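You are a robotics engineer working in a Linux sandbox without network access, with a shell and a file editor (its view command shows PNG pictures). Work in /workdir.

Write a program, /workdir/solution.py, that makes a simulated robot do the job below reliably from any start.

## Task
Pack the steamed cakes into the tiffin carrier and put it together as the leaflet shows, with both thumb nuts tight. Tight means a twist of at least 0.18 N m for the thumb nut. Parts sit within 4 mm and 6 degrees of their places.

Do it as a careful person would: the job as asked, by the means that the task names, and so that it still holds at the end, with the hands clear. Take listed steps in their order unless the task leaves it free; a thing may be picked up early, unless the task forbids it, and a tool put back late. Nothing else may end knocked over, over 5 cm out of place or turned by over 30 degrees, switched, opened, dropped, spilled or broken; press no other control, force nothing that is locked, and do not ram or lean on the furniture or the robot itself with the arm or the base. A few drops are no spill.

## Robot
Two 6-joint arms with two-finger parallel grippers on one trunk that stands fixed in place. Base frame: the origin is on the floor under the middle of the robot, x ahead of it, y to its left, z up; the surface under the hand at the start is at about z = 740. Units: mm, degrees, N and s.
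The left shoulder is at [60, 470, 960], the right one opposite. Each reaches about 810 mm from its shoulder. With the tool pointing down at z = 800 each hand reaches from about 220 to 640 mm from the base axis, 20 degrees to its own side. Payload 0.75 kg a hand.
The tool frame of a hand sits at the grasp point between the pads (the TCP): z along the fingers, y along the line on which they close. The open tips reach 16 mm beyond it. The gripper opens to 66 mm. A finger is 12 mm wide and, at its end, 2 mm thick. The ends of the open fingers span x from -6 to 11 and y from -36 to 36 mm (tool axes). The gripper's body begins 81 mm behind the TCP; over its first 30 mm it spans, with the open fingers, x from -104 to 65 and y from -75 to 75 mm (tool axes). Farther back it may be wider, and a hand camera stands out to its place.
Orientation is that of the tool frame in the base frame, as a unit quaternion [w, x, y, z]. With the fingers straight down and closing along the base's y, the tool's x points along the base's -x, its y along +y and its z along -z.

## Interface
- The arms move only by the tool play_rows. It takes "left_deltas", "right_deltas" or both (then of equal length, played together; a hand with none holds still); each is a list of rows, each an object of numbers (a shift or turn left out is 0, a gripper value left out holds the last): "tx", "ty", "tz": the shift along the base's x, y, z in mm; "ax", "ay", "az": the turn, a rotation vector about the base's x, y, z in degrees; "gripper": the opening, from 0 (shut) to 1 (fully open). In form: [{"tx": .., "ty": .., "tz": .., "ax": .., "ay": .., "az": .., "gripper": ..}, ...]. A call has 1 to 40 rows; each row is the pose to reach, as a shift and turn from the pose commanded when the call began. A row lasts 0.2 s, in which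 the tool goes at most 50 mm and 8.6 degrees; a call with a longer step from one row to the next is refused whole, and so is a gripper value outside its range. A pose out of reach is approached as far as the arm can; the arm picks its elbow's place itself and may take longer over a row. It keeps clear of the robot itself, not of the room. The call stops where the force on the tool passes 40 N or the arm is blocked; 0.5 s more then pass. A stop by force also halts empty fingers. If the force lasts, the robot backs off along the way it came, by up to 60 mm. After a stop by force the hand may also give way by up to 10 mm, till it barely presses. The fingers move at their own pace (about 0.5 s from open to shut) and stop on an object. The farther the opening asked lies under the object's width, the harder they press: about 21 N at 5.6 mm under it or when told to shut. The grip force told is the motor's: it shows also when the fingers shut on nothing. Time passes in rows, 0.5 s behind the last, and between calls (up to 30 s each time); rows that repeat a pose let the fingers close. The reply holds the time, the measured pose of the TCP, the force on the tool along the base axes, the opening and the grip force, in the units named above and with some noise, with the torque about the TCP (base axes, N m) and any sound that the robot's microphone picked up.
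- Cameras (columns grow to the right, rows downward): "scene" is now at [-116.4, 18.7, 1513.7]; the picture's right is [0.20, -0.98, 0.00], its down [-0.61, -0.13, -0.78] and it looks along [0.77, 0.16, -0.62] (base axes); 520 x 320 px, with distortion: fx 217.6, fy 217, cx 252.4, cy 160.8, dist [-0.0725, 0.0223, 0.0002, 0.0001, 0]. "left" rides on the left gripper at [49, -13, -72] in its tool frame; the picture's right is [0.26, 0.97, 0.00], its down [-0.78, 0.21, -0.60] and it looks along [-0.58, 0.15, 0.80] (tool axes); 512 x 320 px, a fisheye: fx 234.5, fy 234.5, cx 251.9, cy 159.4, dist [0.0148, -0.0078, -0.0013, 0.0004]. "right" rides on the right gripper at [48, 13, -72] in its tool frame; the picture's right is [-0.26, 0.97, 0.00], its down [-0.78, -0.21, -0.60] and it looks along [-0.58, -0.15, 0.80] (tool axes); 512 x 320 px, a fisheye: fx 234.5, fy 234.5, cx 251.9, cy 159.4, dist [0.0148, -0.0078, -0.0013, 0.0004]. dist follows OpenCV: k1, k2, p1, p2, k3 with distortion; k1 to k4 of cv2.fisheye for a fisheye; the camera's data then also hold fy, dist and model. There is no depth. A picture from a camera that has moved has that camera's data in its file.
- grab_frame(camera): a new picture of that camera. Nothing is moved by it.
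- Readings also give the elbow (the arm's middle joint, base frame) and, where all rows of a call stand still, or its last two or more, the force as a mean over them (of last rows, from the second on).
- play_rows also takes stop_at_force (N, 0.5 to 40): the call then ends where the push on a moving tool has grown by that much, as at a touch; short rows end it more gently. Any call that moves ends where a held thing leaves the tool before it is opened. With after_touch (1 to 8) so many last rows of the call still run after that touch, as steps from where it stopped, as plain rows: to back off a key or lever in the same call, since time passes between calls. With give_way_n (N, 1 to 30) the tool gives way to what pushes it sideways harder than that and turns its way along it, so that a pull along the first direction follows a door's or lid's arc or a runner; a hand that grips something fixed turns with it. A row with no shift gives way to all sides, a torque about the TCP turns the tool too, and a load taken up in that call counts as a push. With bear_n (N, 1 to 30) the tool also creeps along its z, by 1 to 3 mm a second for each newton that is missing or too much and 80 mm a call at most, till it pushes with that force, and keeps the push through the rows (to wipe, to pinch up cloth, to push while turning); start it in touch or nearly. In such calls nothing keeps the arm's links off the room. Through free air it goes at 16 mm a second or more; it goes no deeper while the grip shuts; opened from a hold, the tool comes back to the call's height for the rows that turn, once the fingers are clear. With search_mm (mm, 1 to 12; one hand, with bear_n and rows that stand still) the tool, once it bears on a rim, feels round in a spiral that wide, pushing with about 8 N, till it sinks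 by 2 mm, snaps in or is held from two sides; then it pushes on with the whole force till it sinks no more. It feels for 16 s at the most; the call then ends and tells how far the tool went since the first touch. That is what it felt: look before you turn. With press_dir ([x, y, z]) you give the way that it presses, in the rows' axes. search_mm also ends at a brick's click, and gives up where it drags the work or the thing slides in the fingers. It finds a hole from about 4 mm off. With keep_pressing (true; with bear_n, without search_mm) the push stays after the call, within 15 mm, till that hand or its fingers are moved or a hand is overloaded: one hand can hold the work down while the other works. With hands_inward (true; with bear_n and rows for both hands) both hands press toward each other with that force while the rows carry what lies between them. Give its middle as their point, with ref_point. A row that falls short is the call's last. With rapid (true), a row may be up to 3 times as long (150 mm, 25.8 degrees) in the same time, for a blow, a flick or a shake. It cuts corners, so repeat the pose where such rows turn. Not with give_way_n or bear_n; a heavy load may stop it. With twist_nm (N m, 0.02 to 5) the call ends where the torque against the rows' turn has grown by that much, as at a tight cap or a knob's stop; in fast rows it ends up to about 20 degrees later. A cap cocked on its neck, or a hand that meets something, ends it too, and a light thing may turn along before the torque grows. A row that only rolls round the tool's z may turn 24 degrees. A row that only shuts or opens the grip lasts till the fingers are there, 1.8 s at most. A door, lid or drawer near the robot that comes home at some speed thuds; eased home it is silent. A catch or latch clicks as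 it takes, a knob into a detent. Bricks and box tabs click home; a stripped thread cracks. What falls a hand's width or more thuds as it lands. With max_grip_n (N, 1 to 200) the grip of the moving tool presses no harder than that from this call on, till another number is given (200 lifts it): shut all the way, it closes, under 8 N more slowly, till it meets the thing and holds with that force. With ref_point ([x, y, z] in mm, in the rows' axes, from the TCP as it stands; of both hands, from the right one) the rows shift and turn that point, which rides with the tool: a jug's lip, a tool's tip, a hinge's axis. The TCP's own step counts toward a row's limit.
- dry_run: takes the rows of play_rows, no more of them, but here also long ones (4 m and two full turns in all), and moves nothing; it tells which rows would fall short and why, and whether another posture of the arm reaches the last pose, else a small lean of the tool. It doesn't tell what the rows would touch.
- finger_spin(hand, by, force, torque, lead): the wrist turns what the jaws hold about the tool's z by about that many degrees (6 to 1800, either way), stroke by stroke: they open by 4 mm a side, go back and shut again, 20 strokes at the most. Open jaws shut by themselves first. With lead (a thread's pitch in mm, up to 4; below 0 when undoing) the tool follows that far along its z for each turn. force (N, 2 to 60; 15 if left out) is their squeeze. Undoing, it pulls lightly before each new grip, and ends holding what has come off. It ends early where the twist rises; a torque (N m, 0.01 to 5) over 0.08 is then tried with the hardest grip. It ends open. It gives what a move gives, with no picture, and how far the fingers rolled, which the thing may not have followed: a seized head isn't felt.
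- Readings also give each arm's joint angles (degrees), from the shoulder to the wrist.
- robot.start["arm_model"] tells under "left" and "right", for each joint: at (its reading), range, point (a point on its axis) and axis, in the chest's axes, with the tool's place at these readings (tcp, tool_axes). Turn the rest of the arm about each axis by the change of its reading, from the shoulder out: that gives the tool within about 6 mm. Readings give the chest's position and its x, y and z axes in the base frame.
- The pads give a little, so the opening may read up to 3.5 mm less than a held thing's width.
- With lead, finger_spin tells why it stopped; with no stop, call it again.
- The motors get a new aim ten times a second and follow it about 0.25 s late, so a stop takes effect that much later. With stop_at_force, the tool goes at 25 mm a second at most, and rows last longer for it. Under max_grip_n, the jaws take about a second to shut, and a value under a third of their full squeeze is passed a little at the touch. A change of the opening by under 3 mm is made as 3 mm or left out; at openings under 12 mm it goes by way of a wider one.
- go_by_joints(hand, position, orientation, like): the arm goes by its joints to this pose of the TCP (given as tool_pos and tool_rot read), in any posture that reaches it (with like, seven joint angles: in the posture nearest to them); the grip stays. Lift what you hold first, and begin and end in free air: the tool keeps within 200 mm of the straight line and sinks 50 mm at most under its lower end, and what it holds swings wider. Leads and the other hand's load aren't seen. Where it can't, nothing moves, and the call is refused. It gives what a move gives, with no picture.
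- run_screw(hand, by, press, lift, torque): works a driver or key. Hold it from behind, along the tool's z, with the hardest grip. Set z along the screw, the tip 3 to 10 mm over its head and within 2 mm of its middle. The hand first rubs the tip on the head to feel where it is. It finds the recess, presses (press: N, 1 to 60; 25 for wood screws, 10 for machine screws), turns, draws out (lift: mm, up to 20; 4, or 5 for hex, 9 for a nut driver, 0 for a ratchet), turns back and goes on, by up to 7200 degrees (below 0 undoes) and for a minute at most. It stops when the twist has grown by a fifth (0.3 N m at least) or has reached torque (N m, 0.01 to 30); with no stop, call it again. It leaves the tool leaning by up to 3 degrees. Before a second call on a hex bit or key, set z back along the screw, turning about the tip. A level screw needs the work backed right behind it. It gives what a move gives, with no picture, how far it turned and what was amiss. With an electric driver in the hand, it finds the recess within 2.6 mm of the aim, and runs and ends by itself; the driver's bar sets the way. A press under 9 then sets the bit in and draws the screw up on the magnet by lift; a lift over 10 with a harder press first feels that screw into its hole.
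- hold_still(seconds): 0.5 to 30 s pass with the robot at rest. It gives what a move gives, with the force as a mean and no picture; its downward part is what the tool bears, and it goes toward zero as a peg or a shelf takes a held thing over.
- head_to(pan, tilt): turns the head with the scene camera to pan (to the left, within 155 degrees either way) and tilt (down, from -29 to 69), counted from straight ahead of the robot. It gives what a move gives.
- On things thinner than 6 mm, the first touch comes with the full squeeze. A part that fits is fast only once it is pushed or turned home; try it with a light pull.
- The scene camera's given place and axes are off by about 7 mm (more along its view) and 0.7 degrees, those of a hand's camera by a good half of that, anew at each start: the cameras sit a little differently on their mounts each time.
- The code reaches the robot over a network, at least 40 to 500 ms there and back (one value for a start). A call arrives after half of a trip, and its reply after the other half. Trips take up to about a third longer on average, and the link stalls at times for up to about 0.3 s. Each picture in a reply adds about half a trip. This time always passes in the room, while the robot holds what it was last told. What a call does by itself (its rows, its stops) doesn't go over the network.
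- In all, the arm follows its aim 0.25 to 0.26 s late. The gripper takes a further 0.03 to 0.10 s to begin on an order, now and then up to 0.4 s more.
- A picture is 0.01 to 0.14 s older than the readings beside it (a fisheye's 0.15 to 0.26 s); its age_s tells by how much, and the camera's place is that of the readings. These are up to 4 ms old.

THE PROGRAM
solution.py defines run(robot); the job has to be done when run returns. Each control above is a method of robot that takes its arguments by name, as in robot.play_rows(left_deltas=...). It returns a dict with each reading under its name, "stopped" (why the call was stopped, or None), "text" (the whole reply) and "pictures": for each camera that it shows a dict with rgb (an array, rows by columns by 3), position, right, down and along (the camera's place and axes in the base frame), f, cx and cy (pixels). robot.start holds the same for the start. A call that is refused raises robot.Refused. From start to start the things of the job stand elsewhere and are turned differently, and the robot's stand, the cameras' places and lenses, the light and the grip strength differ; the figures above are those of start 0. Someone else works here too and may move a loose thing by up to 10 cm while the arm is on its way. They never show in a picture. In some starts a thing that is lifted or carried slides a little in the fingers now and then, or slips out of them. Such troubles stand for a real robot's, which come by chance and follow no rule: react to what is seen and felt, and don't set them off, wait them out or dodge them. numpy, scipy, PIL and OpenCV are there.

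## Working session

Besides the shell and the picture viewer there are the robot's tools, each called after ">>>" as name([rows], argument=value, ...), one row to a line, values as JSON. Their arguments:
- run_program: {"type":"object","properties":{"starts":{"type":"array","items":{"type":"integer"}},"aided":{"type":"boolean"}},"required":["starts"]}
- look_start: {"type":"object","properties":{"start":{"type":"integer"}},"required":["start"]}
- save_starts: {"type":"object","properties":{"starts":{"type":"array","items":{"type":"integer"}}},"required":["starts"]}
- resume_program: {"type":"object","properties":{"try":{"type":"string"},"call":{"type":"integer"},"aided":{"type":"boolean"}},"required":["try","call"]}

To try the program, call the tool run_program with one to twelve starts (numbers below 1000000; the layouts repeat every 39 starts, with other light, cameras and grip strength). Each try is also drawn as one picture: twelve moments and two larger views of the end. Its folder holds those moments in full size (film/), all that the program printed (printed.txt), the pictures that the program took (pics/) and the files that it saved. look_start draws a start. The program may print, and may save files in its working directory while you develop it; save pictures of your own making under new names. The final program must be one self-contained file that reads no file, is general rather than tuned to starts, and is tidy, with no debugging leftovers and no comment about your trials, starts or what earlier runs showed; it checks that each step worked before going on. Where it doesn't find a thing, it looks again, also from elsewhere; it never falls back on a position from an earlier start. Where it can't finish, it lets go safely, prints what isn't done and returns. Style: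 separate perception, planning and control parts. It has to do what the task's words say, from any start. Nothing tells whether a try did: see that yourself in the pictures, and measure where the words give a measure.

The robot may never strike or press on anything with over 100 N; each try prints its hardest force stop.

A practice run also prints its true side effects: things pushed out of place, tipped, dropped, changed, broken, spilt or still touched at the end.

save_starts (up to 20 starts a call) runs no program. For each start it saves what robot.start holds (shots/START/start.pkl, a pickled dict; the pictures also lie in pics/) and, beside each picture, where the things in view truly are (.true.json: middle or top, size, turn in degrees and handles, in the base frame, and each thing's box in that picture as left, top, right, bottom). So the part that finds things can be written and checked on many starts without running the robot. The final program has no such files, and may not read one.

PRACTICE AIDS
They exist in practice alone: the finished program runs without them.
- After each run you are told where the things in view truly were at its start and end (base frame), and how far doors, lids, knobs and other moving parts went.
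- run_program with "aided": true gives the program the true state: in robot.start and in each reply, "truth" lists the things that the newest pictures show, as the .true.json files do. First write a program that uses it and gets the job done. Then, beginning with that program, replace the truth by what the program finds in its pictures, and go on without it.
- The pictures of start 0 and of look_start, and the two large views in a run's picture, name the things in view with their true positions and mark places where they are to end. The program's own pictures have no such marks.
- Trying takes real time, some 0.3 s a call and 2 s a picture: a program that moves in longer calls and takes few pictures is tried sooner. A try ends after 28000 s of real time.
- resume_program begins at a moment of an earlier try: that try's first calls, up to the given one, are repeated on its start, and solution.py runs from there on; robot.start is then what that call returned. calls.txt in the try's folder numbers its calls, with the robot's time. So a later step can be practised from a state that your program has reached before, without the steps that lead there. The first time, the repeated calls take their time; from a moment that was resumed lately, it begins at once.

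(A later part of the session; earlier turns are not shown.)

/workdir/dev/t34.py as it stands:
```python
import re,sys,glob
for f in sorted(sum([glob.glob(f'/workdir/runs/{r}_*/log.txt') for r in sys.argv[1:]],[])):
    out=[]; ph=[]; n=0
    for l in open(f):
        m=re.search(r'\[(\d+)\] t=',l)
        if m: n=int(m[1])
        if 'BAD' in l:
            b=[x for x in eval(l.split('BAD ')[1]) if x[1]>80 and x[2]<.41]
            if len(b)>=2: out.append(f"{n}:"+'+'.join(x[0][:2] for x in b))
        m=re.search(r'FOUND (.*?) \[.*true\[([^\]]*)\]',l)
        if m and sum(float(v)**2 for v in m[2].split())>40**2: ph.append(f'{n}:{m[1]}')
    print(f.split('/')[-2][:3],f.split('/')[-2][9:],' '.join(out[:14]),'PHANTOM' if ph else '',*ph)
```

>>> run_program(starts=[236,237,243,247,251,254,257,260,265,269,270,272], aided=true)

```text
start 236: the program ran to its end; ended at 1480 s after 726 calls; force stops 0; side effects: none; picture: runs/031_start236/film.png
truly, at the start (base frame, mm): tiffin frame middle [500.0, 85.0, 842.0], turned -90.0 degrees; green tiffin pan middle [525.0, 303.0, 774.0], turned -90.0 degrees; green steamed cake middle [360.0, 450.0, 768.0], turned -90.0 degrees; green steamed cake middle [431.0, -293.0, 768.0], turned -2.0 degrees; yellow tiffin pan middle [525.0, -133.0, 774.0], turned -90.0 degrees; brown steamed cake middle [439.0, 491.0, 768.0], turned 141.0 degrees; brown steamed cake middle [534.0, -295.0, 768.0], turned 11.0 degrees; pink tiffin pan middle [367.0, 303.0, 774.0], turned -90.0 degrees; pink steamed cake middle [360.0, 520.0, 764.0], turned -118.0 degrees; pink steamed cake middle [360.0, -280.0, 768.0], turned -90.0 degrees; tiffin cover middle [341.0, -133.0, 760.0], turned 135.0 degrees; carrying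 handle middle [387.0, 85.0, 778.0], turned -90.0 degrees; thumb nut middle [303.0, 83.0, 756.0], turned 173.0 degrees; thumb nut middle [305.0, 42.0, 756.0], turned -5.0 degrees; black work board middle [445.0, 85.0, 744.0], turned -90.0 degrees; leaflet middle [746.0, 143.0, 873.0], turned -91.0 degrees
truly, at the end (base frame, mm): tiffin frame middle [523.0, 294.0, 842.0], turned -91.0 degrees; green tiffin pan middle [523.0, 294.0, 790.0], turned -91.0 degrees; yellow tiffin pan middle [523.0, 293.0, 840.0], turned -91.0 degrees; pink tiffin pan middle [522.0, 294.0, 890.0], turned -92.0 degrees; tiffin cover middle [523.0, 294.0, 926.0], turned -92.0 degrees; carrying handle middle [523.0, 294.0, 948.0], turned -92.0 degrees; thumb nut middle [525.0, 370.0, 930.0], turned 136.0 degrees; thumb nut middle [521.0, 219.0, 931.0], turned 168.0 degrees; prayer mat middle [470.0, -495.0, 742.0], its own corners [[292.0, -377.0, 741.0], [292.0, -616.0, 741.0], [649.0, -619.0, 741.0], [649.0, -371.0, 741.0]], 100% lying open
The carrier is packed and put together, and both thumb nuts are tight.
robot 1480s real 4278s cpu 133s calls 726 haul(30,225,-0) reach530 gc/r:8 yp/r:7 bc/l:4 bc/r:7 pc/l:4 pc/r:7 nut/l:5 nut/l:6

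start 237: the program ran to its end; ended at 1375 s after 674 calls; force stops 0; side effects: none; picture: runs/031_start237/film.png
truly, at the start (base frame, mm): tiffin frame middle [545.0, 176.0, 842.0], turned -91.0 degrees; green tiffin pan middle [575.0, 393.0, 774.0], turned -91.0 degrees; green steamed cake middle [440.0, 597.0, 768.0], turned 91.0 degrees; green steamed cake middle [502.0, -222.0, 768.0], turned -77.0 degrees; yellow tiffin pan middle [566.0, -43.0, 774.0], turned -91.0 degrees; brown steamed cake middle [529.0, 529.0, 768.0], turned -178.0 degrees; brown steamed cake middle [568.0, -190.0, 768.0], turned -91.0 degrees; pink tiffin pan middle [384.0, 378.0, 774.0], turned -171.0 degrees; pink steamed cake middle [612.0, 553.0, 768.0], turned 154.0 degrees; pink steamed cake middle [372.0, -192.0, 768.0], turned 122.0 degrees; tiffin cover middle [408.0, -40.0, 760.0], turned -91.0 degrees; carrying handle middle [432.0, 178.0, 778.0], turned -91.0 degrees; thumb nut middle [377.0, 161.0, 756.0], turned -5.0 degrees; thumb nut middle [351.0, 113.0, 756.0], turned -165.0 degrees; black work board middle [490.0, 177.0, 744.0], turned -91.0 degrees
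truly, at the end (base frame, mm): tiffin frame middle [551.0, 380.0, 842.0], turned -92.0 degrees; green tiffin pan middle [552.0, 381.0, 790.0], turned -92.0 degrees; yellow tiffin pan middle [551.0, 381.0, 840.0], turned -92.0 degrees; pink tiffin pan middle [551.0, 380.0, 890.0], turned 88.0 degrees; tiffin cover middle [551.0, 381.0, 926.0], turned -92.0 degrees; carrying handle middle [551.0, 380.0, 948.0], turned -93.0 degrees; thumb nut middle [553.0, 456.0, 930.0], turned -12.0 degrees; thumb nut middle [549.0, 304.0, 931.0], turned -81.0 degrees; prayer mat middle [520.0, -395.0, 742.0], its own corners [[342.0, -277.0, 741.0], [342.0, -516.0, 741.0], [699.0, -519.0, 741.0], [699.0, -271.0, 741.0]], 100% lying open; black work board middle [490.0, 177.0, 744.0], turned -91.0 degrees
Trying again: the green cake is not where it was.
The carrier is packed and put together, and both thumb nuts are tight.
robot 1375s real 4091s cpu 118s calls 674 haul(15,210,-0) reach529 gc/l:6 gc/r:11 gc:10 yp/r:9 bc/r:9 pc/r:10

start 243: the program ran to its end; ended at 1538 s after 707 calls; force stops 0; side effects: none; picture: runs/031_start243/film.png
truly, at the start (base frame, mm): tiffin frame middle [600.0, 185.0, 842.0], turned -90.0 degrees; green tiffin pan middle [648.0, 425.0, 774.0], turned 98.0 degrees; green steamed cake middle [459.0, 635.0, 760.0], turned 35.0 degrees; green steamed cake middle [545.0, -180.0, 768.0], turned -90.0 degrees; yellow tiffin pan middle [625.0, -33.0, 774.0], turned -90.0 degrees; brown steamed cake middle [561.0, 572.0, 768.0], turned 135.0 degrees; brown steamed cake middle [610.0, -190.0, 768.0], turned -31.0 degrees; pink tiffin pan middle [427.0, 385.0, 774.0], turned 90.0 degrees; pink steamed cake middle [642.0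, 572.0, 768.0], turned -173.0 degrees; pink steamed cake middle [483.0, -191.0, 768.0], turned 95.0 degrees; tiffin cover middle [467.0, -33.0, 760.0], turned -90.0 degrees; carrying handle middle [487.0, 185.0, 778.0], turned -90.0 degrees; thumb nut middle [531.0, 313.0, 756.0], turned -115.0 degrees; thumb nut middle [400.0, 144.0, 756.0], turned -117.0 degrees; black work board middle [545.0, 185.0, 744.0], turned -90.0 degrees
truly, at the end (base frame, mm): tiffin frame middle [576.0, 416.0, 842.0], turned -93.0 degrees; green tiffin pan middle [576.0, 416.0, 790.0], turned 88.0 degrees; yellow tiffin pan middle [576.0, 415.0, 840.0], turned -93.0 degrees; pink tiffin pan middle [576.0, 415.0, 890.0], turned 87.0 degrees; tiffin cover middle [576.0, 415.0, 926.0], turned -93.0 degrees; carrying handle middle [576.0, 417.0, 948.0], turned -93.0 degrees; thumb nut middle [579.0, 492.0, 930.0], turned -105.0 degrees; thumb nut middle [572.0, 340.0, 930.0], turned 104.0 degrees; prayer mat middle [570.0, -395.0, 742.0], its own corners [[392.0, -277.0, 741.0], [392.0, -516.0, 741.0], [749.0, -518.0, 741.0], [749.0, -271.0, 741.0]], 100% lying open
The carrier is packed and put together, and both thumb nuts are tight.
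robot 1538s real 3885s cpu 130s calls 707 nut/l:9 haul(-30,240,-0) reach532 gc/l:8 gc/r:11 yp/r:65 yp/r:35 bc/r:9 pc/r:9 nut/l:6

start 247: the program ran to its end; ended at 1267 s after 659 calls; force stops 0; side effects: none; picture: runs/031_start247/film.png
truly, at the start (base frame, mm): tiffin frame middle [500.0, 135.0, 842.0], turned -90.0 degrees; green tiffin pan middle [525.0, 353.0, 774.0], turned -90.0 degrees; green steamed cake middle [312.0, 513.0, 768.0], turned 122.0 degrees; green steamed cake middle [445.0, -230.0, 768.0], turned -90.0 degrees; yellow tiffin pan middle [525.0, -83.0, 774.0], turned -90.0 degrees; brown steamed cake middle [531.0, 545.0, 768.0], turned 76.0 degrees; brown steamed cake middle [550.0, -221.0, 768.0], turned 81.0 degrees; pink tiffin pan middle [356.0, 369.0, 774.0], turned -84.0 degrees; pink steamed cake middle [396.0, 588.0, 760.0], turned 1.0 degrees; pink steamed cake middle [348.0, -240.0, 768.0], turned 84.0 degrees; tiffin cover middle [367.0, -83.0, 760.0], turned -90.0 degrees; carrying handle middle [387.0, 135.0, 778.0], turned -90.0 degrees; thumb nut middle [311.0, 199.0, 756.0], turned 89.0 degrees; thumb nut middle [307.0, 88.0, 756.0], turned 109.0 degrees; black work board middle [445.0, 135.0, 744.0], turned -90.0 degrees; prayer mat middle [470.0, -445.0, 742.0], its own corners [[292.0, -327.0, 741.0], [292.0, -566.0, 741.0], [649.0, -569.0, 741.0], [649.0, -321.0, 741.0]], 100% lying open
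truly, at the end (base frame, mm): tiffin frame middle [513.0, 276.0, 842.0], turned -91.0 degrees; green tiffin pan middle [513.0, 276.0, 790.0], turned -91.0 degrees; yellow tiffin pan middle [513.0, 277.0, 840.0], turned -91.0 degrees; pink tiffin pan middle [514.0, 277.0, 890.0], turned -91.0 degrees; tiffin cover middle [513.0, 275.0, 926.0], turned -91.0 degrees; carrying handle middle [513.0, 275.0, 948.0], turned -91.0 degrees; thumb nut middle [514.0, 352.0, 930.0], turned 100.0 degrees; thumb nut middle [511.0, 200.0, 930.0], turned 152.0 degrees; prayer mat middle [470.0, -445.0, 742.0], its own corners [[292.0, -327.0, 741.0], [292.0, -566.0, 741.0], [649.0, -569.0, 741.0], [649.0, -321.0, 741.0]], 100% lying open
Trying again: the pink cake is not where it was.
The carrier is packed and put together, and both thumb nuts are tight.
robot 1267s real 3471s cpu 101s calls 659 haul(15,150,-0) reach528 gc/r:9 yp/r:8 bc/l:4 bc/r:8 pc/l:5 pc/r:8

start 251: the program ran to its end; ended at 1438 s after 716 calls; force stops 0; side effects: none; picture: runs/031_start251/film.png
truly, at the start (base frame, mm): tiffin frame middle [596.0, 151.0, 842.0], turned -89.0 degrees; green tiffin pan middle [616.0, 369.0, 774.0], turned -89.0 degrees; green steamed cake middle [406.0, 540.0, 768.0], turned 121.0 degrees; green steamed cake middle [630.0, -299.0, 760.0], turned -37.0 degrees; yellow tiffin pan middle [625.0, -67.0, 774.0], turned -89.0 degrees; brown steamed cake middle [480.0, 510.0, 768.0], turned -159.0 degrees; brown steamed cake middle [638.0, -196.0, 768.0], turned -155.0 degrees; pink tiffin pan middle [434.0, 374.0, 774.0], turned 160.0 degrees; pink steamed cake middle [660.0, 541.0, 768.0], turned -114.0 degrees; pink steamed cake middle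 [400.0, -194.0, 768.0], turned -170.0 degrees; tiffin cover middle [467.0, -70.0, 760.0], turned -89.0 degrees; carrying handle middle [483.0, 149.0, 778.0], turned -89.0 degrees; thumb nut middle [403.0, 244.0, 756.0], turned 60.0 degrees; thumb nut middle [415.0, 81.0, 756.0], turned -120.0 degrees; black work board middle [541.0, 150.0, 744.0], turned -89.0 degrees; prayer mat middle [570.0, -445.0, 742.0], its own corners [[392.0, -327.0, 741.0], [392.0, -566.0, 741.0], [749.0, -568.0, 741.0], [749.0, -321.0, 741.0]], 100% lying open
truly, at the end (base frame, mm): tiffin frame middle [506.0, 207.0, 842.0], turned -118.0 degrees; green tiffin pan middle [506.0, 206.0, 790.0], turned -118.0 degrees; yellow tiffin pan middle [506.0, 206.0, 840.0], turned -118.0 degrees; pink tiffin pan middle [505.0, 208.0, 890.0], turned -118.0 degrees; tiffin cover middle [507.0, 208.0, 926.0], turned -118.0 degrees; carrying handle middle [505.0, 206.0, 948.0], turned -118.0 degrees; thumb nut middle [541.0, 274.0, 930.0], turned 24.0 degrees; thumb nut middle [470.0, 140.0, 930.0], turned -137.0 degrees; prayer mat middle [570.0, -445.0, 742.0], its own corners [[392.0, -327.0, 741.0], [392.0, -566.0, 741.0], [749.0, -568.0, 741.0], [749.0, -321.0, 741.0]], 100% lying open
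The carrier is packed and put together, and both thumb nuts are tight.
robot 1438s real 3821s cpu 137s calls 716 han/l:6 haul(-90,60,-30) reach533 gc/r:15 yp/r:32 bc/r:11 pc/r:11 nut/l:7

start 254: the program ran to its end; ended at 1466 s after 646 calls; force stops 0; side effects: none; picture: runs/031_start254/film.png
truly, at the start (base frame, mm): tiffin frame middle [582.0, 115.0, 842.0], turned 101.0 degrees; green tiffin pan middle [577.0, 338.0, 774.0], turned -92.0 degrees; green steamed cake middle [416.0, 490.0, 768.0], turned -92.0 degrees; green steamed cake middle [477.0, -268.0, 768.0], turned -179.0 degrees; yellow tiffin pan middle [565.0, -98.0, 774.0], turned -92.0 degrees; brown steamed cake middle [514.0, 499.0, 768.0], turned 177.0 degrees; brown steamed cake middle [578.0, -279.0, 768.0], turned -127.0 degrees; pink tiffin pan middle [419.0, 343.0, 774.0], turned -92.0 degrees; pink steamed cake middle [616.0, 501.0, 768.0], turned 138.0 degrees; pink steamed cake middle [384.0, -227.0, 768.0], turned -105.0 degrees; tiffin cover middle [407.0, -93.0, 760.0], turned -92.0 degrees; carrying handle middle [433.0, 124.0, 778.0], turned -92.0 degrees; thumb nut middle [372.0, 217.0, 756.0], turned 110.0 degrees; thumb nut middle [352.0, 57.0, 756.0], turned 145.0 degrees; black work board middle [491.0, 123.0, 744.0], turned -92.0 degrees
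truly, at the end (base frame, mm): tiffin frame middle [564.0, 355.0, 842.0], turned 82.0 degrees; green tiffin pan middle [565.0, 356.0, 790.0], turned -98.0 degrees; yellow tiffin pan middle [565.0, 354.0, 840.0], turned -98.0 degrees; pink tiffin pan middle [564.0, 355.0, 890.0], turned -98.0 degrees; tiffin cover middle [564.0, 355.0, 926.0], turned -98.0 degrees; carrying handle middle [564.0, 354.0, 948.0], turned -98.0 degrees; thumb nut middle [574.0, 430.0, 930.0], turned -9.0 degrees; thumb nut middle [554.0, 279.0, 931.0], turned 97.0 degrees; prayer mat middle [520.0, -445.0, 742.0], its own corners [[342.0, -327.0, 741.0], [342.0, -566.0, 741.0], [699.0, -569.0, 741.0], [699.0, -321.0, 741.0]], 100% lying open
The carrier is packed and put together, and both thumb nuts are tight.
robot 1466s real 3778s cpu 100s calls 646 haul(-15,255,-15) reach538 gc/r:10 yp/r:10 bc/r:9 bc:8 pc/r:9

start 257: the program ran to its end; ended at 1482 s after 713 calls; force stops 0; side effects: none; picture: runs/031_start257/film.png
truly, at the start (base frame, mm): tiffin frame middle [550.0, 85.0, 842.0], turned -90.0 degrees; green tiffin pan middle [575.0, 303.0, 774.0], turned -90.0 degrees; green steamed cake middle [372.0, 492.0, 768.0], turned 82.0 degrees; green steamed cake middle [495.0, -280.0, 768.0], turned -90.0 degrees; yellow tiffin pan middle [575.0, -133.0, 774.0], turned -90.0 degrees; brown steamed cake middle [625.0, 533.0, 761.0], turned -55.0 degrees; brown steamed cake middle [582.0, -332.0, 768.0], turned 170.0 degrees; pink tiffin pan middle [362.0, 303.0, 774.0], turned 58.0 degrees; pink steamed cake middle [528.0, 519.0, 764.0], turned -100.0 degrees; pink steamed cake middle [437.0, -282.0, 768.0], turned -90.0 degrees; tiffin cover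 middle [417.0, -133.0, 760.0], turned -90.0 degrees; carrying handle middle [437.0, 85.0, 778.0], turned -90.0 degrees; thumb nut middle [351.0, 148.0, 756.0], turned 128.0 degrees; thumb nut middle [357.0, 34.0, 756.0], turned -9.0 degrees; black work board middle [495.0, 85.0, 744.0], turned -90.0 degrees; prayer mat middle [520.0, -495.0, 742.0], its own corners [[342.0, -377.0, 741.0], [342.0, -616.0, 741.0], [699.0, -619.0, 741.0], [699.0, -371.0, 741.0]], 100% lying open
truly, at the end (base frame, mm): tiffin frame middle [530.0, 319.0, 842.0], turned -91.0 degrees; green tiffin pan middle [529.0, 320.0, 790.0], turned -91.0 degrees; yellow tiffin pan middle [530.0, 319.0, 840.0], turned -91.0 degrees; pink tiffin pan middle [530.0, 319.0, 890.0], turned 88.0 degrees; tiffin cover middle [531.0, 319.0, 926.0], turned 88.0 degrees; carrying handle middle [530.0, 318.0, 948.0], turned -92.0 degrees; thumb nut middle [532.0, 395.0, 930.0], turned 65.0 degrees; thumb nut middle [529.0, 243.0, 931.0], turned -100.0 degrees; prayer mat middle [520.0, -495.0, 742.0], its own corners [[342.0, -377.0, 741.0], [342.0, -616.0, 741.0], [699.0, -619.0, 741.0], [699.0, -371.0, 741.0]], 100% lying open
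Trying again: the brown cake does not sit right.
Trying again: the brown cake is not where it was.
The carrier is packed and put together, and both thumb nuts are tight.
robot 1482s real 3685s cpu 135s calls 713 haul(-15,240,0) reach528 gc/l:6 gc/r:10 gc:9 yp/r:10 bc/l:7 bc/r:9 pc/l:5 pc/r:8 cov/r:10 nut/l:7

start 260: the program ran to its end; ended at 1658 s after 726 calls; force stops 0; side effects: none; picture: runs/031_start260/film.png
truly, at the start (base frame, mm): tiffin frame middle [559.0, 140.0, 842.0], turned -91.0 degrees; green tiffin pan middle [585.0, 357.0, 774.0], turned -91.0 degrees; green steamed cake middle [385.0, 493.0, 768.0], turned 174.0 degrees; green steamed cake middle [500.0, -225.0, 768.0], turned -91.0 degrees; yellow tiffin pan middle [582.0, -79.0, 774.0], turned -91.0 degrees; brown steamed cake middle [505.0, 590.0, 761.0], turned 31.0 degrees; brown steamed cake middle [571.0, -263.0, 768.0], turned -112.0 degrees; pink tiffin pan middle [410.0, 356.0, 774.0], turned -168.0 degrees; pink steamed cake middle [515.0, 486.0, 768.0], turned -177.0 degrees; pink steamed cake middle [324.0, -222.0, 764.0], turned -75.0 degrees; tiffin cover middle [424.0, -77.0, 760.0], turned -91.0 degrees; carrying handle middle [446.0, 141.0, 778.0], turned -91.0 degrees; thumb nut middle [359.0, 184.0, 756.0], turned -150.0 degrees; thumb nut middle [363.0, 69.0, 756.0], turned -91.0 degrees; black work board middle [504.0, 140.0, 744.0], turned -91.0 degrees
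truly, at the end (base frame, mm): tiffin frame middle [568.0, 324.0, 842.0], turned -110.0 degrees; green tiffin pan middle [568.0, 325.0, 790.0], turned -110.0 degrees; yellow tiffin pan middle [569.0, 324.0, 840.0], turned -110.0 degrees; pink tiffin pan middle [569.0, 323.0, 890.0], turned 70.0 degrees; tiffin cover middle [569.0, 323.0, 926.0], turned -110.0 degrees; carrying handle middle [569.0, 323.0, 948.0], turned 70.0 degrees; thumb nut middle [594.0, 395.0, 931.0], turned -159.0 degrees; thumb nut middle [542.0, 252.0, 930.0], turned 98.0 degrees; prayer mat middle [520.0, -445.0, 742.0], its own corners [[342.0, -327.0, 741.0], [342.0, -566.0, 741.0], [699.0, -568.0, 741.0], [699.0, -321.0, 741.0]], 100% lying open
The carrier is packed and put together, and both thumb nuts are tight.
robot 1658s real 4431s cpu 122s calls 726 haul(15,195,-15) reach538 gc/r:10 yp/r:11 bc/l:7 bc/r:9 pc/r:10 nut/l:7 nut/l:7

start 265: the program ran to its end; ended at 1401 s after 717 calls; force stops 0; side effects: none; picture: runs/031_start265/film.png
truly, at the start (base frame, mm): tiffin frame middle [600.0, 135.0, 842.0], turned -90.0 degrees; green tiffin pan middle [625.0, 353.0, 774.0], turned -90.0 degrees; green steamed cake middle [408.0, 477.0, 768.0], turned -171.0 degrees; green steamed cake middle [555.0, -234.0, 768.0], turned 125.0 degrees; yellow tiffin pan middle [625.0, -83.0, 774.0], turned -90.0 degrees; brown steamed cake middle [521.0, 510.0, 768.0], turned 22.0 degrees; brown steamed cake middle [641.0, -248.0, 768.0], turned 24.0 degrees; pink tiffin pan middle [467.0, 353.0, 774.0], turned -90.0 degrees; pink steamed cake middle [605.0, 492.0, 768.0], turned -103.0 degrees; pink steamed cake middle [434.0, -216.0, 768.0], turned -23.0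 degrees; tiffin cover middle [467.0, -83.0, 760.0], turned -90.0 degrees; carrying handle middle [487.0, 135.0, 778.0], turned -90.0 degrees; thumb nut middle [371.0, 77.0, 752.0], turned -84.0 degrees; thumb nut middle [436.0, 32.0, 756.0], turned 87.0 degrees; prayer mat middle [570.0, -445.0, 742.0], its own corners [[392.0, -327.0, 741.0], [392.0, -566.0, 741.0], [749.0, -569.0, 741.0], [749.0, -321.0, 741.0]], 100% lying open; black work board middle [545.0, 135.0, 744.0], turned -90.0 degrees
truly, at the end (base frame, mm): tiffin frame middle [476.0, 238.0, 842.0], turned -91.0 degrees; green tiffin pan middle [475.0, 239.0, 790.0], turned -91.0 degrees; yellow tiffin pan middle [476.0, 237.0, 840.0], turned -91.0 degrees; pink tiffin pan middle [475.0, 238.0, 890.0], turned 88.0 degrees; tiffin cover middle [476.0, 238.0, 926.0], turned -92.0 degrees; carrying handle middle [477.0, 237.0, 948.0], turned -91.0 degrees; thumb nut middle [478.0, 314.0, 930.0], turned 59.0 degrees; thumb nut middle [474.0, 162.0, 930.0], turned 143.0 degrees; prayer mat middle [570.0, -445.0, 742.0], its own corners [[392.0, -327.0, 741.0], [392.0, -566.0, 741.0], [749.0, -569.0, 741.0], [749.0, -321.0, 741.0]], 100% lying open
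Trying again: the left arm was stopped: stopped in row 19 (left hand): the held thing left the tool; the commanded pose is now the measured one.
Trying again: the left arm was stopped: stopped in row 6 (left hand): the held thing left the tool; the commanded pose is now the measured one.
The carrier is packed and put together, and both thumb nuts are tight.
robot 1401s real 3845s cpu 136s calls 717 pp/l:8 han/l:7 haul(-120,105,-0) reach525 gc/r:12 yp/r:13 bc/r:10 pc/r:10 nut/l:11

start 269: the program ran to its end; ended at 1526 s after 668 calls; force stops 0; side effects: none; picture: runs/031_start269/film.png
truly, at the start (base frame, mm): tiffin frame middle [550.0, 185.0, 842.0], turned -90.0 degrees; green tiffin pan middle [575.0, 403.0, 774.0], turned -90.0 degrees; green steamed cake middle [410.0, 550.0, 768.0], turned -90.0 degrees; green steamed cake middle [493.0, -159.0, 768.0], turned 80.0 degrees; yellow tiffin pan middle [575.0, -33.0, 774.0], turned -90.0 degrees; brown steamed cake middle [411.0, 624.0, 763.0], turned -33.0 degrees; brown steamed cake middle [609.0, -218.0, 768.0], turned -85.0 degrees; pink tiffin pan middle [417.0, 403.0, 774.0], turned -90.0 degrees; pink steamed cake middle [564.0, 540.0, 768.0], turned 81.0 degrees; pink steamed cake middle [410.0, -180.0, 768.0], turned -90.0 degrees; tiffin cover middle [417.0, -33.0, 760.0], turned -90.0 degrees; carrying handle middle [437.0, 185.0, 778.0], turned -90.0 degrees; thumb nut middle [325.0, 215.0, 749.0], turned 24.0 degrees; thumb nut middle [380.0, 147.0, 756.0], turned -90.0 degrees; black work board middle [495.0, 185.0, 744.0], turned -90.0 degrees
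truly, at the end (base frame, mm): tiffin frame middle [565.0, 338.0, 842.0], turned -107.0 degrees; green tiffin pan middle [566.0, 339.0, 790.0], turned -107.0 degrees; yellow tiffin pan middle [566.0, 338.0, 840.0], turned -107.0 degrees; pink tiffin pan middle [566.0, 338.0, 890.0], turned -107.0 degrees; tiffin cover middle [565.0, 339.0, 926.0], turned -107.0 degrees; carrying handle middle [564.0, 337.0, 948.0], turned -107.0 degrees; thumb nut middle [587.0, 411.0, 930.0], turned 24.0 degrees; thumb nut middle [543.0, 265.0, 930.0], turned -131.0 degrees; prayer mat middle [520.0, -395.0, 742.0], its own corners [[342.0, -277.0, 741.0], [342.0, -516.0, 741.0], [699.0, -519.0, 741.0], [699.0, -271.0, 741.0]], 100% lying open; black work board middle [495.0, 185.0, 744.0], turned -90.0 degrees
Trying again: the nut is not where it was.
The carrier is packed and put together, and both thumb nuts are tight.
robot 1526s real 3943s cpu 134s calls 668 haul(15,165,-15) reach533 gc/r:10 yp:9 bc/l:5 bc/r:9 pc/r:9 nut/l:9

start 270: the program ran to its end; ended at 1712 s after 811 calls; force stops 0; side effects: none; picture: runs/031_start270/film.png
truly, at the start (base frame, mm): tiffin frame middle [514.0, 60.0, 842.0], turned 12.0 degrees; green tiffin pan middle [511.0, 303.0, 774.0], turned -88.0 degrees; green steamed cake middle [315.0, 459.0, 768.0], turned -125.0 degrees; green steamed cake middle [464.0, -264.0, 768.0], turned -165.0 degrees; yellow tiffin pan middle [523.0, -133.0, 774.0], turned -88.0 degrees; brown steamed cake middle [427.0, 485.0, 768.0], turned -62.0 degrees; brown steamed cake middle [538.0, -287.0, 768.0], turned 54.0 degrees; pink tiffin pan middle [353.0, 299.0, 774.0], turned -88.0 degrees; pink steamed cake middle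 [528.0, 435.0, 768.0], turned 160.0 degrees; pink steamed cake middle [362.0, -284.0, 768.0], turned -88.0 degrees; tiffin cover middle [365.0, -137.0, 760.0], turned -88.0 degrees; carrying handle middle [379.0, 81.0, 778.0], turned -88.0 degrees; thumb nut middle [300.0, 182.0, 756.0], turned 16.0 degrees; thumb nut middle [323.0, 42.0, 756.0], turned -88.0 degrees; black work board middle [437.0, 83.0, 744.0], turned -88.0 degrees; prayer mat middle [470.0, -495.0, 742.0], its own corners [[292.0, -377.0, 741.0], [292.0, -616.0, 741.0], [649.0, -619.0, 741.0], [649.0, -371.0, 741.0]], 100% lying open
truly, at the end (base frame, mm): tiffin frame middle [471.0, 190.0, 842.0], turned 38.0 degrees; green tiffin pan middle [471.0, 190.0, 790.0], turned -141.0 degrees; yellow tiffin pan middle [472.0, 190.0, 840.0], turned -142.0 degrees; pink tiffin pan middle [471.0, 190.0, 890.0], turned -142.0 degrees; tiffin cover middle [471.0, 190.0, 926.0], turned -142.0 degrees; carrying handle middle [471.0, 191.0, 948.0], turned -142.0 degrees; thumb nut middle [531.0, 237.0, 930.0], turned -81.0 degrees; thumb nut middle [411.0, 143.0, 931.0], turned -26.0 degrees; prayer mat middle [470.0, -495.0, 742.0], its own corners [[292.0, -377.0, 741.0], [292.0, -616.0, 741.0], [649.0, -619.0, 741.0], [649.0, -371.0, 741.0]], 100% lying open
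Trying again: the left arm was stopped: stopped in row 5 (left hand): the held thing left the tool; the commanded pose is now the measured one.
Trying again: the nut is not on its rod.
The carrier is packed and put together, and both thumb nuts are tight.
robot 1712s real 4831s cpu 247s calls 811 han/l:7 haul(-45,135,30) reach520 gc/r:8 yp/r:8 bc/l:5 bc/r:7 pc/r:7 nut/l:6 nut/l:20

start 272: the program ran to its end; ended at 1689 s after 801 calls; force stops 0; side effects: none; picture: runs/031_start272/film.png
truly, at the start (base frame, mm): tiffin frame middle [550.0, 85.0, 842.0], turned -90.0 degrees; green tiffin pan middle [575.0, 303.0, 774.0], turned -90.0 degrees; green steamed cake middle [606.0, 441.0, 768.0], turned -71.0 degrees; green steamed cake middle [515.0, -327.0, 768.0], turned 66.0 degrees; yellow tiffin pan middle [575.0, -133.0, 774.0], turned -90.0 degrees; brown steamed cake middle [460.0, 523.0, 763.0], turned -84.0 degrees; brown steamed cake middle [602.0, -327.0, 768.0], turned -167.0 degrees; pink tiffin pan middle [354.0, 335.0, 774.0], turned -75.0 degrees; pink steamed cake middle [546.0, 521.0, 764.0], turned 176.0 degrees; pink steamed cake middle [299.0, -268.0, 760.0], turned 51.0 degrees; tiffin cover middle [417.0, -133.0, 760.0], turned -90.0 degrees; carrying handle middle [437.0, 85.0, 778.0], turned -90.0 degrees; thumb nut middle [348.0, 175.0, 756.0], turned -68.0 degrees; thumb nut middle [359.0, 54.0, 756.0], turned 26.0 degrees; prayer mat middle [520.0, -495.0, 742.0], its own corners [[342.0, -377.0, 741.0], [342.0, -616.0, 741.0], [699.0, -619.0, 741.0], [699.0, -371.0, 741.0]], 100% lying open
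truly, at the end (base frame, mm): tiffin frame middle [509.0, 290.0, 842.0], turned -100.0 degrees; green tiffin pan middle [510.0, 290.0, 790.0], turned -100.0 degrees; yellow tiffin pan middle [510.0, 289.0, 840.0], turned -100.0 degrees; pink tiffin pan middle [509.0, 289.0, 890.0], turned -101.0 degrees; tiffin cover middle [509.0, 290.0, 926.0], turned -101.0 degrees; carrying handle middle [509.0, 290.0, 948.0], turned -101.0 degrees; thumb nut middle [496.0, 215.0, 931.0], turned 83.0 degrees; thumb nut middle [522.0, 365.0, 930.0], turned -30.0 degrees; prayer mat middle [520.0, -495.0, 742.0], its own corners [[342.0, -377.0, 741.0], [342.0, -616.0, 741.0], [699.0, -619.0, 741.0], [699.0, -371.0, 741.0]], 100% lying open
Trying again: the yellow pan is not where it was.
Trying again: the nut is not where it was.
The carrier is packed and put together, and both thumb nuts are tight.
robot 1689s real 4703s cpu 166s calls 801 haul(-30,210,-0) reach525 gc/r:9 yp/r:10 bc/l:4 bc/r:7 pc/l:5 pc/r:17 nut/l:7
```

```bash
cd /workdir/dev; cat t28.py | head -30; python3 t28.py 031; python3 t34.py 031; grep -h SOUND ../runs/031_*/log.txt | sed 's/.*SOUND//' | sort | uniq -c
```

```text
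import pickle,sys,glob
for f in sorted(sum([glob.glob(f'/workdir/runs/{r}_*/log.pkl') for r in sys.argv[1:]],[])):
    d=pickle.load(open(f,'rb')); last={}; worst={}
    for n,(k,a,r) in enumerate(d['log']):
        tr=r.get('truth') or []; fr=[x for x in tr if 'frame' in x['name']]
        for c in('green','brown','pink'):
            cs=[x for x in tr if x['name'].startswith(c) and 'cake' in x['name'] and x['centre'][2]>780]
            if len(cs)==2: last[c]=(n+1,[(int(x['centre'][2]),x.get('tilt',0)) for x in cs])
    print(f.split('/')[-2],len(d['log']),*[f'{c[0]}@{v[0]} '+' '.join(f'{z}/{t}' for z,t in v[1]) for c,v in last.items()],sep=' | ')
031_start236 | 726 | g@726 788/0 788/0 | b@726 838/0 838/0 | p@726 888/0 888/0
031_start237 | 674 | g@674 788/0 788/0 | b@674 838/0 838/0 | p@674 888/0 888/0
031_start243 | 707 | g@707 788/0 788/0 | b@707 838/0 838/0 | p@707 888/0 888/0
031_start247 | 659 | g@659 788/0 788/0 | b@659 838/0 838/0 | p@659 888/0 888/0
031_start251 | 716 | g@716 788/0 788/0 | b@716 838/0 838/0 | p@716 888/0 888/0
031_start254 | 646 | g@646 788/0 788/0 | b@646 838/0 838/0 | p@646 888/0 888/0
031_start257 | 713 | g@713 788/0 788/0 | b@713 838/0 838/0 | p@713 888/0 888/0
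031_start260 | 726 | g@726 788/0 788/0 | b@726 838/0 838/0 | p@726 888/0 888/0
031_start265 | 717 | g@717 788/0 788/0 | b@717 838/0 838/0 | p@717 888/0 888/0
031_start269 | 668 | g@668 788/0 788/0 | b@668 838/0 838/0 | p@668 888/0 888/0
031_start270 | 811 | g@811 788/0 788/0 | b@811 838/0 838/0 | p@811 888/0 888/0
031_start272 | 801 | g@801 788/0 788/0 | b@801 838/0 838/0 | p@801 888/0 888/0
031 236 163:fr+pi 
031 237  
031 243  
031 247  
031 251  
031 254  
031 257  
031 260  
031 265  
031 269  
031 270  
031 272  PHANTOM 2:nut
```

View /workdir/runs/031_start270/film.png

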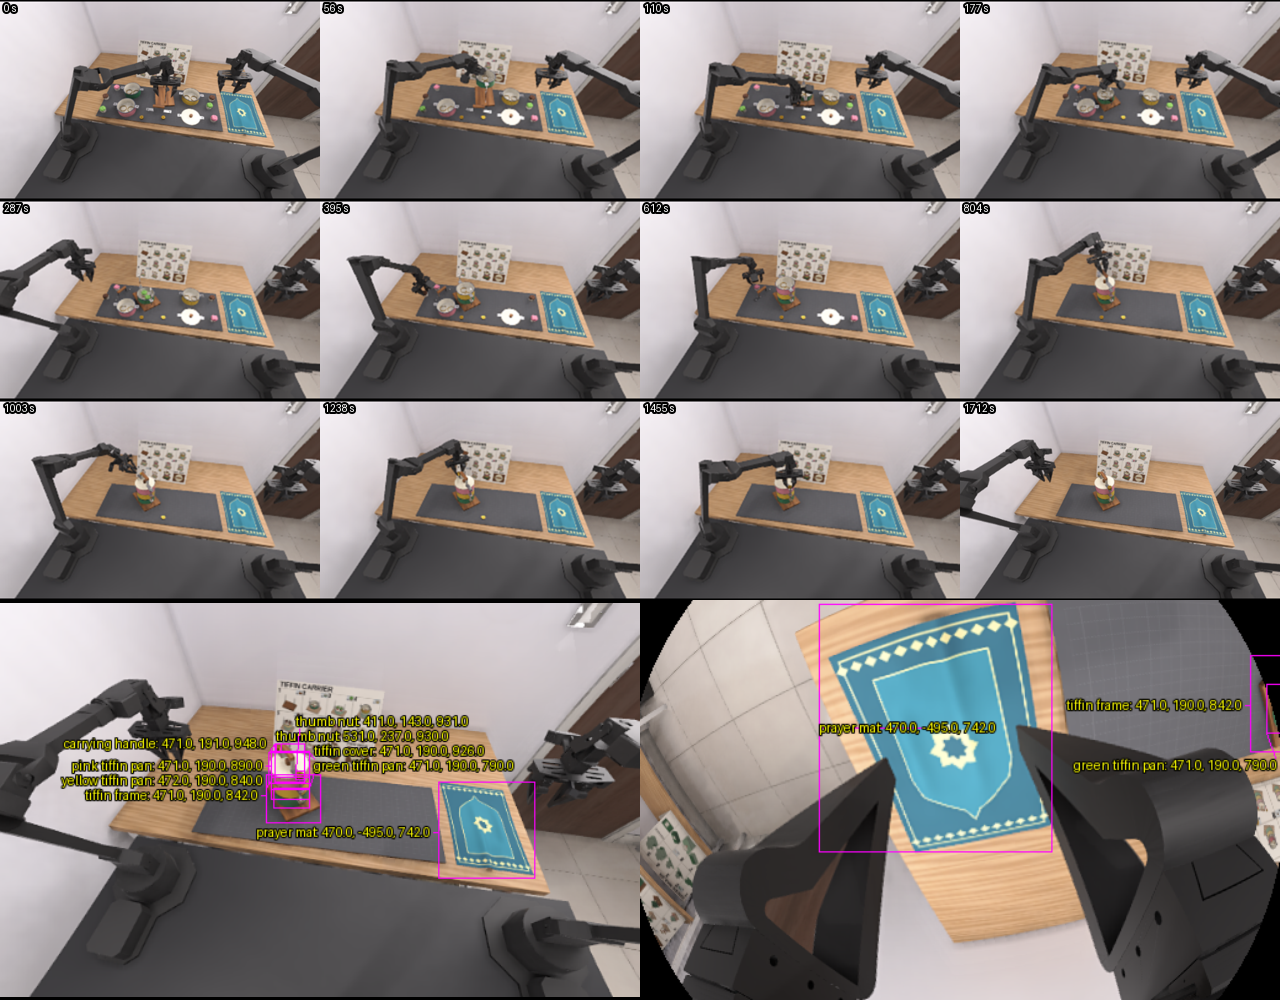

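```bash
cd /workdir; cat dev/rg.sh; for r in 257 270 272 237 247 269 265; do echo "=== $r"; grep -n -B7 -A5 "PRINT Trying" runs/031_start$r/log.txt | grep -v "settled" | cut -c1-200; done
```

```text
#!/bin/bash
# rg.sh run a b : log lines between calls a and b
awk -v a=$2 -v b=$3 '{ if (match($0,/\[[0-9]+\] t=/)) {n=substr($0,RSTART+1,RLENGTH-5)+0} if(n>=a&&n<=b) print }' /workdir/runs/$1/log.txt | grep -v "settled\|in hand\|nut \[.*in tool" | sed 's/look [0-9.]*s//; s/  */ /g; s/ tilt 0\/0//g; s/ dyaw -*0//g' | cut -c1-${4:-170}
=== 257
222-  [222] t=517 look 0.4s frame 462 0.85 true[4 1 0] tilt 0/0 dyaw 1; brown cake 105 0.74 true[3 1 0] tilt 1/1; 
223-     in hand [ 7.8  0.2 30.2] axis [-10.5   0.3 -56.3] gap 36.5 rel [ 26.7   0.3 124.9] yaw 9.9 tilt 1.1 F [2.6, -0.6, 0.1]
224-  [224] t=520 look 0.4s frame 523 0.75 true[4 1 0] tilt 0/0 dyaw 0; brown cake 109 0.64 true[4 1 0] tilt 1/0; 
225-     in hand [ 7.7  0.2 30.3] axis [-10.3   0.4 -56.4] gap 36.5 rel [27.6  0.1 82. ] yaw 10.0 tilt 0.8 F [1.1, -0.3, -1.1]
228-  [228] t=526 look 0.5s frame 559 0.79 true[4 1 0] tilt 0/0 dyaw 0; brown cake 161 0.66 true[2 2 1] tilt 6/0; 
229:PRINT Trying again: the brown cake does not sit right.
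230-  [230] t=530 look 0.8s 
231-     FOUND brown cake [544.8 293.3 826.9] yaw 178.9 tilt 16.4 true[4 3 7] tilt 16/0
232-  PLAN brown cake [544.8 293.3 826.9] yaw 178.9 tilt 16.4 left pick -> seat [537.1 291.8 819.8] yaw -100.5 tilt 0.2 cost 8.2 lean 15>11 (0.4s)
233-  [232] t=534 look 1.6s brown cake 158 0.37 true[4 3 7] tilt 16/0; 
234:PRINT Trying again: the brown cake is not where it was.
235-  [234] t=541 look 1.5s 
236-  [236] t=545 look 1.3s 
237-  [238] t=549 look 1.1s 
238-  [240] t=554 look 1.5s 
239-  [242] t=559 look 1.4s 
=== 270
364-   TAKE nut True gap 23.1
365-  [370] t=846 look 0.3s nut 55 1.00 true[ 0 -3  0] tilt 0/0; 
366-     in hand [-2.6  0.2 20.2] axis [  0.3  -0.1 -57.3] gap 23.1
367-  PLAN nut [298.2 180.1 777.4] yaw 90.1 tilt 0.2 left held -> seat [522.9 231.5 923. ] yaw 41.0 tilt 0.0 cost 5.0 lean 0>0 (0.1s)
368-  -- fit [370]
369-  [371] stopped: stopped in row 5 (left hand): the held thing left the tool; the commanded pose is now the measured one
370:PRINT Trying again: the left arm was stopped: stopped in row 5 (left hand): the held thing left the tool; the commanded pose is now the measured one.
371-  [375] t=854 look 0.9s 
372-     FOUND nut [335.2 178.2 749. ] yaw 0.0 tilt 0.0 true[ 0 -4  0] tilt 0/180
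373-  PLAN nut [335.2 178.2 749. ] yaw 0.0 tilt 0.0 left pick -> park [381.5 327.5 749. ] yaw -150.0 tilt 0.0 cost 17.5 lean 27>27 (10.8s)
374-  [377] t=870 look 0.3s nut 81 0.59 true[-1 -4  0] tilt 0/180; 
375-   TAKE nut False gap 46.0
--
409-  [409] t=978 look 0.6s frame 728 0.76 true[-1 -5  0] tilt 0/0 dyaw -0; nut 57 0.68 true[ 0 -5 -3] tilt 0/179; 
410-     in hand [-0.9 -0.1 25.4] axis [ -0.3   0.8 -57.3] gap 23.1 rel [-74.8   2.  183.4] yaw 0.1 tilt 0.2 F [-2.2, 1.2, 1.5]
411-   THREADED
413-  -- __enter__ [411]
414-  [414] t=990 look 0.5s frame 172 0.94 true[-1 -5  0] tilt 0/0 dyaw 0; nut 94 0.10 true[1 8 2] tilt 0/87; 
415-     nut [0. 0. 7.] in tool [ 1.1  0.8 38.2] frame [466.3 181.4 749. ] yaw -138.8 tilt 0.0
416:PRINT Trying again: the nut is not on its rod.
417-  [416] t=993 look 1.0s 
418-     FOUND nut [525.3 210.6 932. ] yaw -68.1 tilt 93.9 true[ 2 -5 -4] tilt 94/87
419-  PLAN nut [525.3 210.6 932. ] yaw -68.1 tilt 93.9 left pick -> park [499.1 441.4 749.9] yaw -90.0 tilt 9.0 cost 25.9 lean 40>45 (5.2s)
420-  [418] t=1004 look 1.0s nut 49 0.65 true[ 0 -7 -2] tilt 93/87; BAD [('pink pan', 40, 0.05)]
421-   TAKE nut False gap 37.1
=== 272
131-  [145] t=361 look 0.4s frame 794 0.76 true[-5  3  0] tilt 0/0 dyaw 0; green cake 112 0.68 true[-5  3  1] tilt 1/0; 
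132-   SITS green cake off [-0.4  1.2  0.5] tilt 1.1 true[-5  3  1] tilt 1/0
133-== put the yellow pan on the frame [145] t=361
134-  PLAN yellow pan [ 572.6 -130.3  749. ] yaw -89.9 tilt 0.0 right pick -> park [551.4   8.6 749. ] yaw 45.0 tilt 0.0 cost 10.2 lean 30>30 (0.3s)
135-  [148] t=371 look 2.0s yellow pan 573 0.09 true[ 24 100   0] tilt 0/0 dyaw -3; BAD [('brown cake', 14, 0.0), ('nut', 41, 0.0)]
136:PRINT Trying again: the yellow pan is not where it was.
137-  [150] t=380 look 1.3s BAD [('nut', 29, 0.0)]
138-     FOUND yellow pan [ 546.5 -227.2  749. ] yaw -86.7 tilt 0.0 true[-3  3  0] tilt 0/0 dyaw 0
139-  PLAN yellow pan [ 546.5 -227.2  749. ] yaw -86.7 tilt 0.0 right pick -> park [551.4   8.6 749. ] yaw 45.0 tilt 0.0 cost 10.2 lean 30>30 (0.3s)
140-  [152] t=387 look 0.3s yellow pan 770 0.94 true[-4  3  0] tilt 0/0 dyaw 0; BAD [('brown cake', 33, 0.39)]
--
405-   STROKE 10 stop True aside False twist 0.12 q6 -43.4 [(930.0, -33.0)]
406-  [536] t=1189 look 0.6s frame 700 0.67 true[-4  4  0] tilt 0/0 dyaw 1; nut 100 0.89 true[-5  3  0] tilt 0/0; 
407-     nut [ 0.8  0.3 -0.4] in tool [-2.9  0.3 14.4] frame [516.5 285.5 749. ] yaw -90.3 tilt 0.0
409-== screw a thumb nut on [538] t=1196
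410-  PLAN nut [603.4 -97.9 761.8] yaw 60.6 tilt 89.0 right pick -> park [391.4 -11.6 761.8] yaw 90.0 tilt 90.0 cost 43.2 lean 28>27 (3.3s)
411-  [540] t=1204 look 0.3s nut 61 0.07 true[ 262 -269    6] tilt 89/0; 
412:PRINT Trying again: the nut is not where it was.
413-  [542] t=1209 look 0.7s 
414-  [544] t=1211 look 0.6s 
415-  [546] t=1215 look 1.1s BAD [('pink pan', 29, 0.1)]
416-  [548] t=1219 look 0.8s BAD [('yellow pan', 64, 0.39), ('handle', 17, 0.29)]
417-  [550] t=1223 look 0.1s 
=== 237
95-  [84] t=189 look 0.3s frame 678 0.92 true[9 6 0] tilt 0/0 dyaw 0; green cake 102 0.74 true[10  6  1] tilt 1/0; 
96-   SITS green cake off [1.3 0.2 0.2] tilt 1.2 true[10  6  1] tilt 1/0
97-== put a green cake in the green pan [84] t=189
98-  PLAN green cake [ 501.2 -210.3  755.2] yaw -29.9 tilt 20.3 right pick -> park [476.3  52.9 749. ] yaw 60.0 tilt 0.0 cost 10.2 lean 13>33 (2.7s)
99-  [86] t=195 look 1.0s green cake 138 0.32 true[4 7 5] tilt 20/0; 
100:PRINT Trying again: the green cake is not where it was.
101-  [88] t=201 look 0.6s 
102-     FOUND green cake [ 509.2 -216.8  749. ] yaw -0.0 tilt 0.0 true[7 4 0] tilt 0/0
103-  PLAN green cake [ 509.2 -216.8  749. ] yaw -0.0 tilt 0.0 right pick -> park [475.8  52.6 749. ] yaw 60.0 tilt 0.0 cost 11.9 lean 33>33 (2.9s)
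104-  [90] t=208 look 0.3s green cake 144 0.62 true[7 3 0] tilt 0/0; 
=== 247
231-   THREADED
233-  [228] t=486 look 0.6s frame 244 0.77 true[-3  0  0] tilt 0/0 dyaw 0; pink pan 705 0.85 true[-3  0  1] tilt 0/0 dyaw 0; 
234-   SITS pink pan off [-0.8  1.   1. ] tilt 0.3 true[-3  0  1] tilt 0/0 dyaw 0
235-== put a pink cake in the pink pan [228] t=486
236-  PLAN pink cake [393.3 569.  756.9] yaw 90.2 tilt 80.8 left pick -> seat [511.3 302.  870.1] yaw -89.9 tilt 0.3 cost 10.8 lean 48>33 (0.3s)
237-  [230] t=492 look 0.8s pink cake 95 0.47 true[-4  0  0] tilt 81/80; 
238:PRINT Trying again: the pink cake is not where it was.
239-  [232] t=497 look 0.7s 
240-     FOUND pink cake [393.9 568.2 757.2] yaw 123.3 tilt 81.0 true[-4 -1  0] tilt 81/80
241-  PLAN pink cake [393.9 568.2 757.2] yaw 123.3 tilt 81.0 left pick -> seat [511.4 301.6 869.7] yaw -90.1 tilt 0.3 cost 11.5 lean 48>33 (0.3s)
242-  [234] t=501 look 0.3s pink cake 94 0.53 true[-4 -1  0] tilt 81/80; 
=== 269
324-  [310] t=788 look 0.2s nut 56 0.96 true[ 4 -1  2] tilt 172/21; 
325-   TAKE nut False gap 46.2
326-  PLAN nut [334.8 213.6 743.9] yaw 149.6 tilt 22.1 left pick -> seat [590.5 407.8 923. ] yaw 84.7 tilt 0.0 cost 10.3 lean 22>0 (0.2s)
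327-  [312] t=794 look 0.4s nut 82 0.83 true[ 5 -1  0] tilt 21/21; 
328-   TAKE nut False gap 46.2
329-  PLAN nut [335.7 217.7 746.2] yaw -155.5 tilt 42.0 left pick -> park [390.7 433.7 749. ] yaw 0.0 tilt 0.0 cost 18.4 lean 8>36 (7.7s)
330-  [314] t=806 look 0.5s nut 70 0.19 true[5 1 3] tilt 42/21; 
331:PRINT Trying again: the nut is not where it was.
332-  [316] t=812 look 0.3s 
333-  [318] t=814 look 0.3s 
334-  [320] t=818 look 0.5s 
335-  [322] t=821 look 0.8s 
336-     FOUND nut [335.4 215.6 746.7] yaw 178.8 tilt 22.8 true[7 1 5] tilt 23/21
=== 265
51-  [35] t=90 look 0.3s pink pan 726 0.92 true[4 0 0] tilt 0/0 dyaw 0; 
53-   TAKE pink pan True gap 2.6
54-  [39] t=97 look 0.6s pink pan 765 0.85 true[4 0 1] tilt 2/2 dyaw 0; 
55-     in hand [  4.6 -57.9  66.8] axis [  0.1  -2.4 -57.3] gap 2.6
56-  PLAN pink pan [468.4 360.2 752. ] yaw -93.8 tilt 2.3 left held -> park [649.5 385.  749. ] yaw 0.0 tilt 0.0 cost 8.4 lean 0>2 (0.1s)
57-  [40] stopped: stopped in row 19 (left hand): the held thing left the tool; the commanded pose is now the measured one
58:PRINT Trying again: the left arm was stopped: stopped in row 19 (left hand): the held thing left the tool; the commanded pose is now the measured one.
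59-  [44] t=108 look 1.3s 
60-     FOUND pink pan [646.1 381.8 749. ] yaw -1.4 tilt 0.0 true[5 1 0] tilt 0/0 dyaw -0
61-  SITE [482.1 239.9 749. ] yaw -90.3 tilt 0.0 move [-120.  105.    0.] reach [449.7 521. ] blockers ['handle'] (1.2s)
62-  PLAN handle [490.7 136.6 749. ] yaw -89.8 tilt 0.0 left pick -> park [479.3 425.2 749. ] yaw 15.0 tilt 0.0 cost 7.2 lean 10>10 (0.1s)
63-  PLAN handle [490.7 136.6 749. ] yaw -89.8 tilt 0.0 left pick -> park [479.3 425.2 749. ] yaw 15.0 tilt 0.0 cost 7.2 lean 10>10 (0.1s)
--
290-   SITS pink cake off [ 0.2  0.9 -0.4] tilt 1.5 true[ 3 -3  0] tilt 2/0
291-== put the cover on [285] t=636
292-  PLAN cover [468.9 -85.2 749. ] yaw -90.1 tilt 0.0 left pick -> seat [482.2 232.6 915. ] yaw 89.0 tilt 0.0 cost 10.2 lean 36>36 (0.2s)
293-  [287] t=644 look 0.2s cover 245 0.93 true[ 2 -2  0] tilt 0/0 dyaw -0; BAD [('nut', 14, 0.43)]
295-   TAKE cover True gap 20.9
296-  [290] stopped: stopped in row 6 (left hand): the held thing left the tool; the commanded pose is now the measured one
297:PRINT Trying again: the left arm was stopped: stopped in row 6 (left hand): the held thing left the tool; the commanded pose is now the measured one.
298-  [296] t=667 look 1.0s 
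299-     FOUND cover [471.1 -84.3 749. ] yaw -91.1 tilt 0.0 true[ 3 -2  0] tilt 0/0 dyaw -0
300-  PLAN cover [471.1 -84.3 749. ] yaw -91.1 tilt 0.0 left pick -> seat [482.4 232.5 915. ] yaw 89.0 tilt 0.0 cost 11.3 lean 36>36 (0.1s)
301-  [300] t=681 look 0.2s cover 262 0.94 true[ 2 -2  0] tilt 0/0 dyaw -0; 
```

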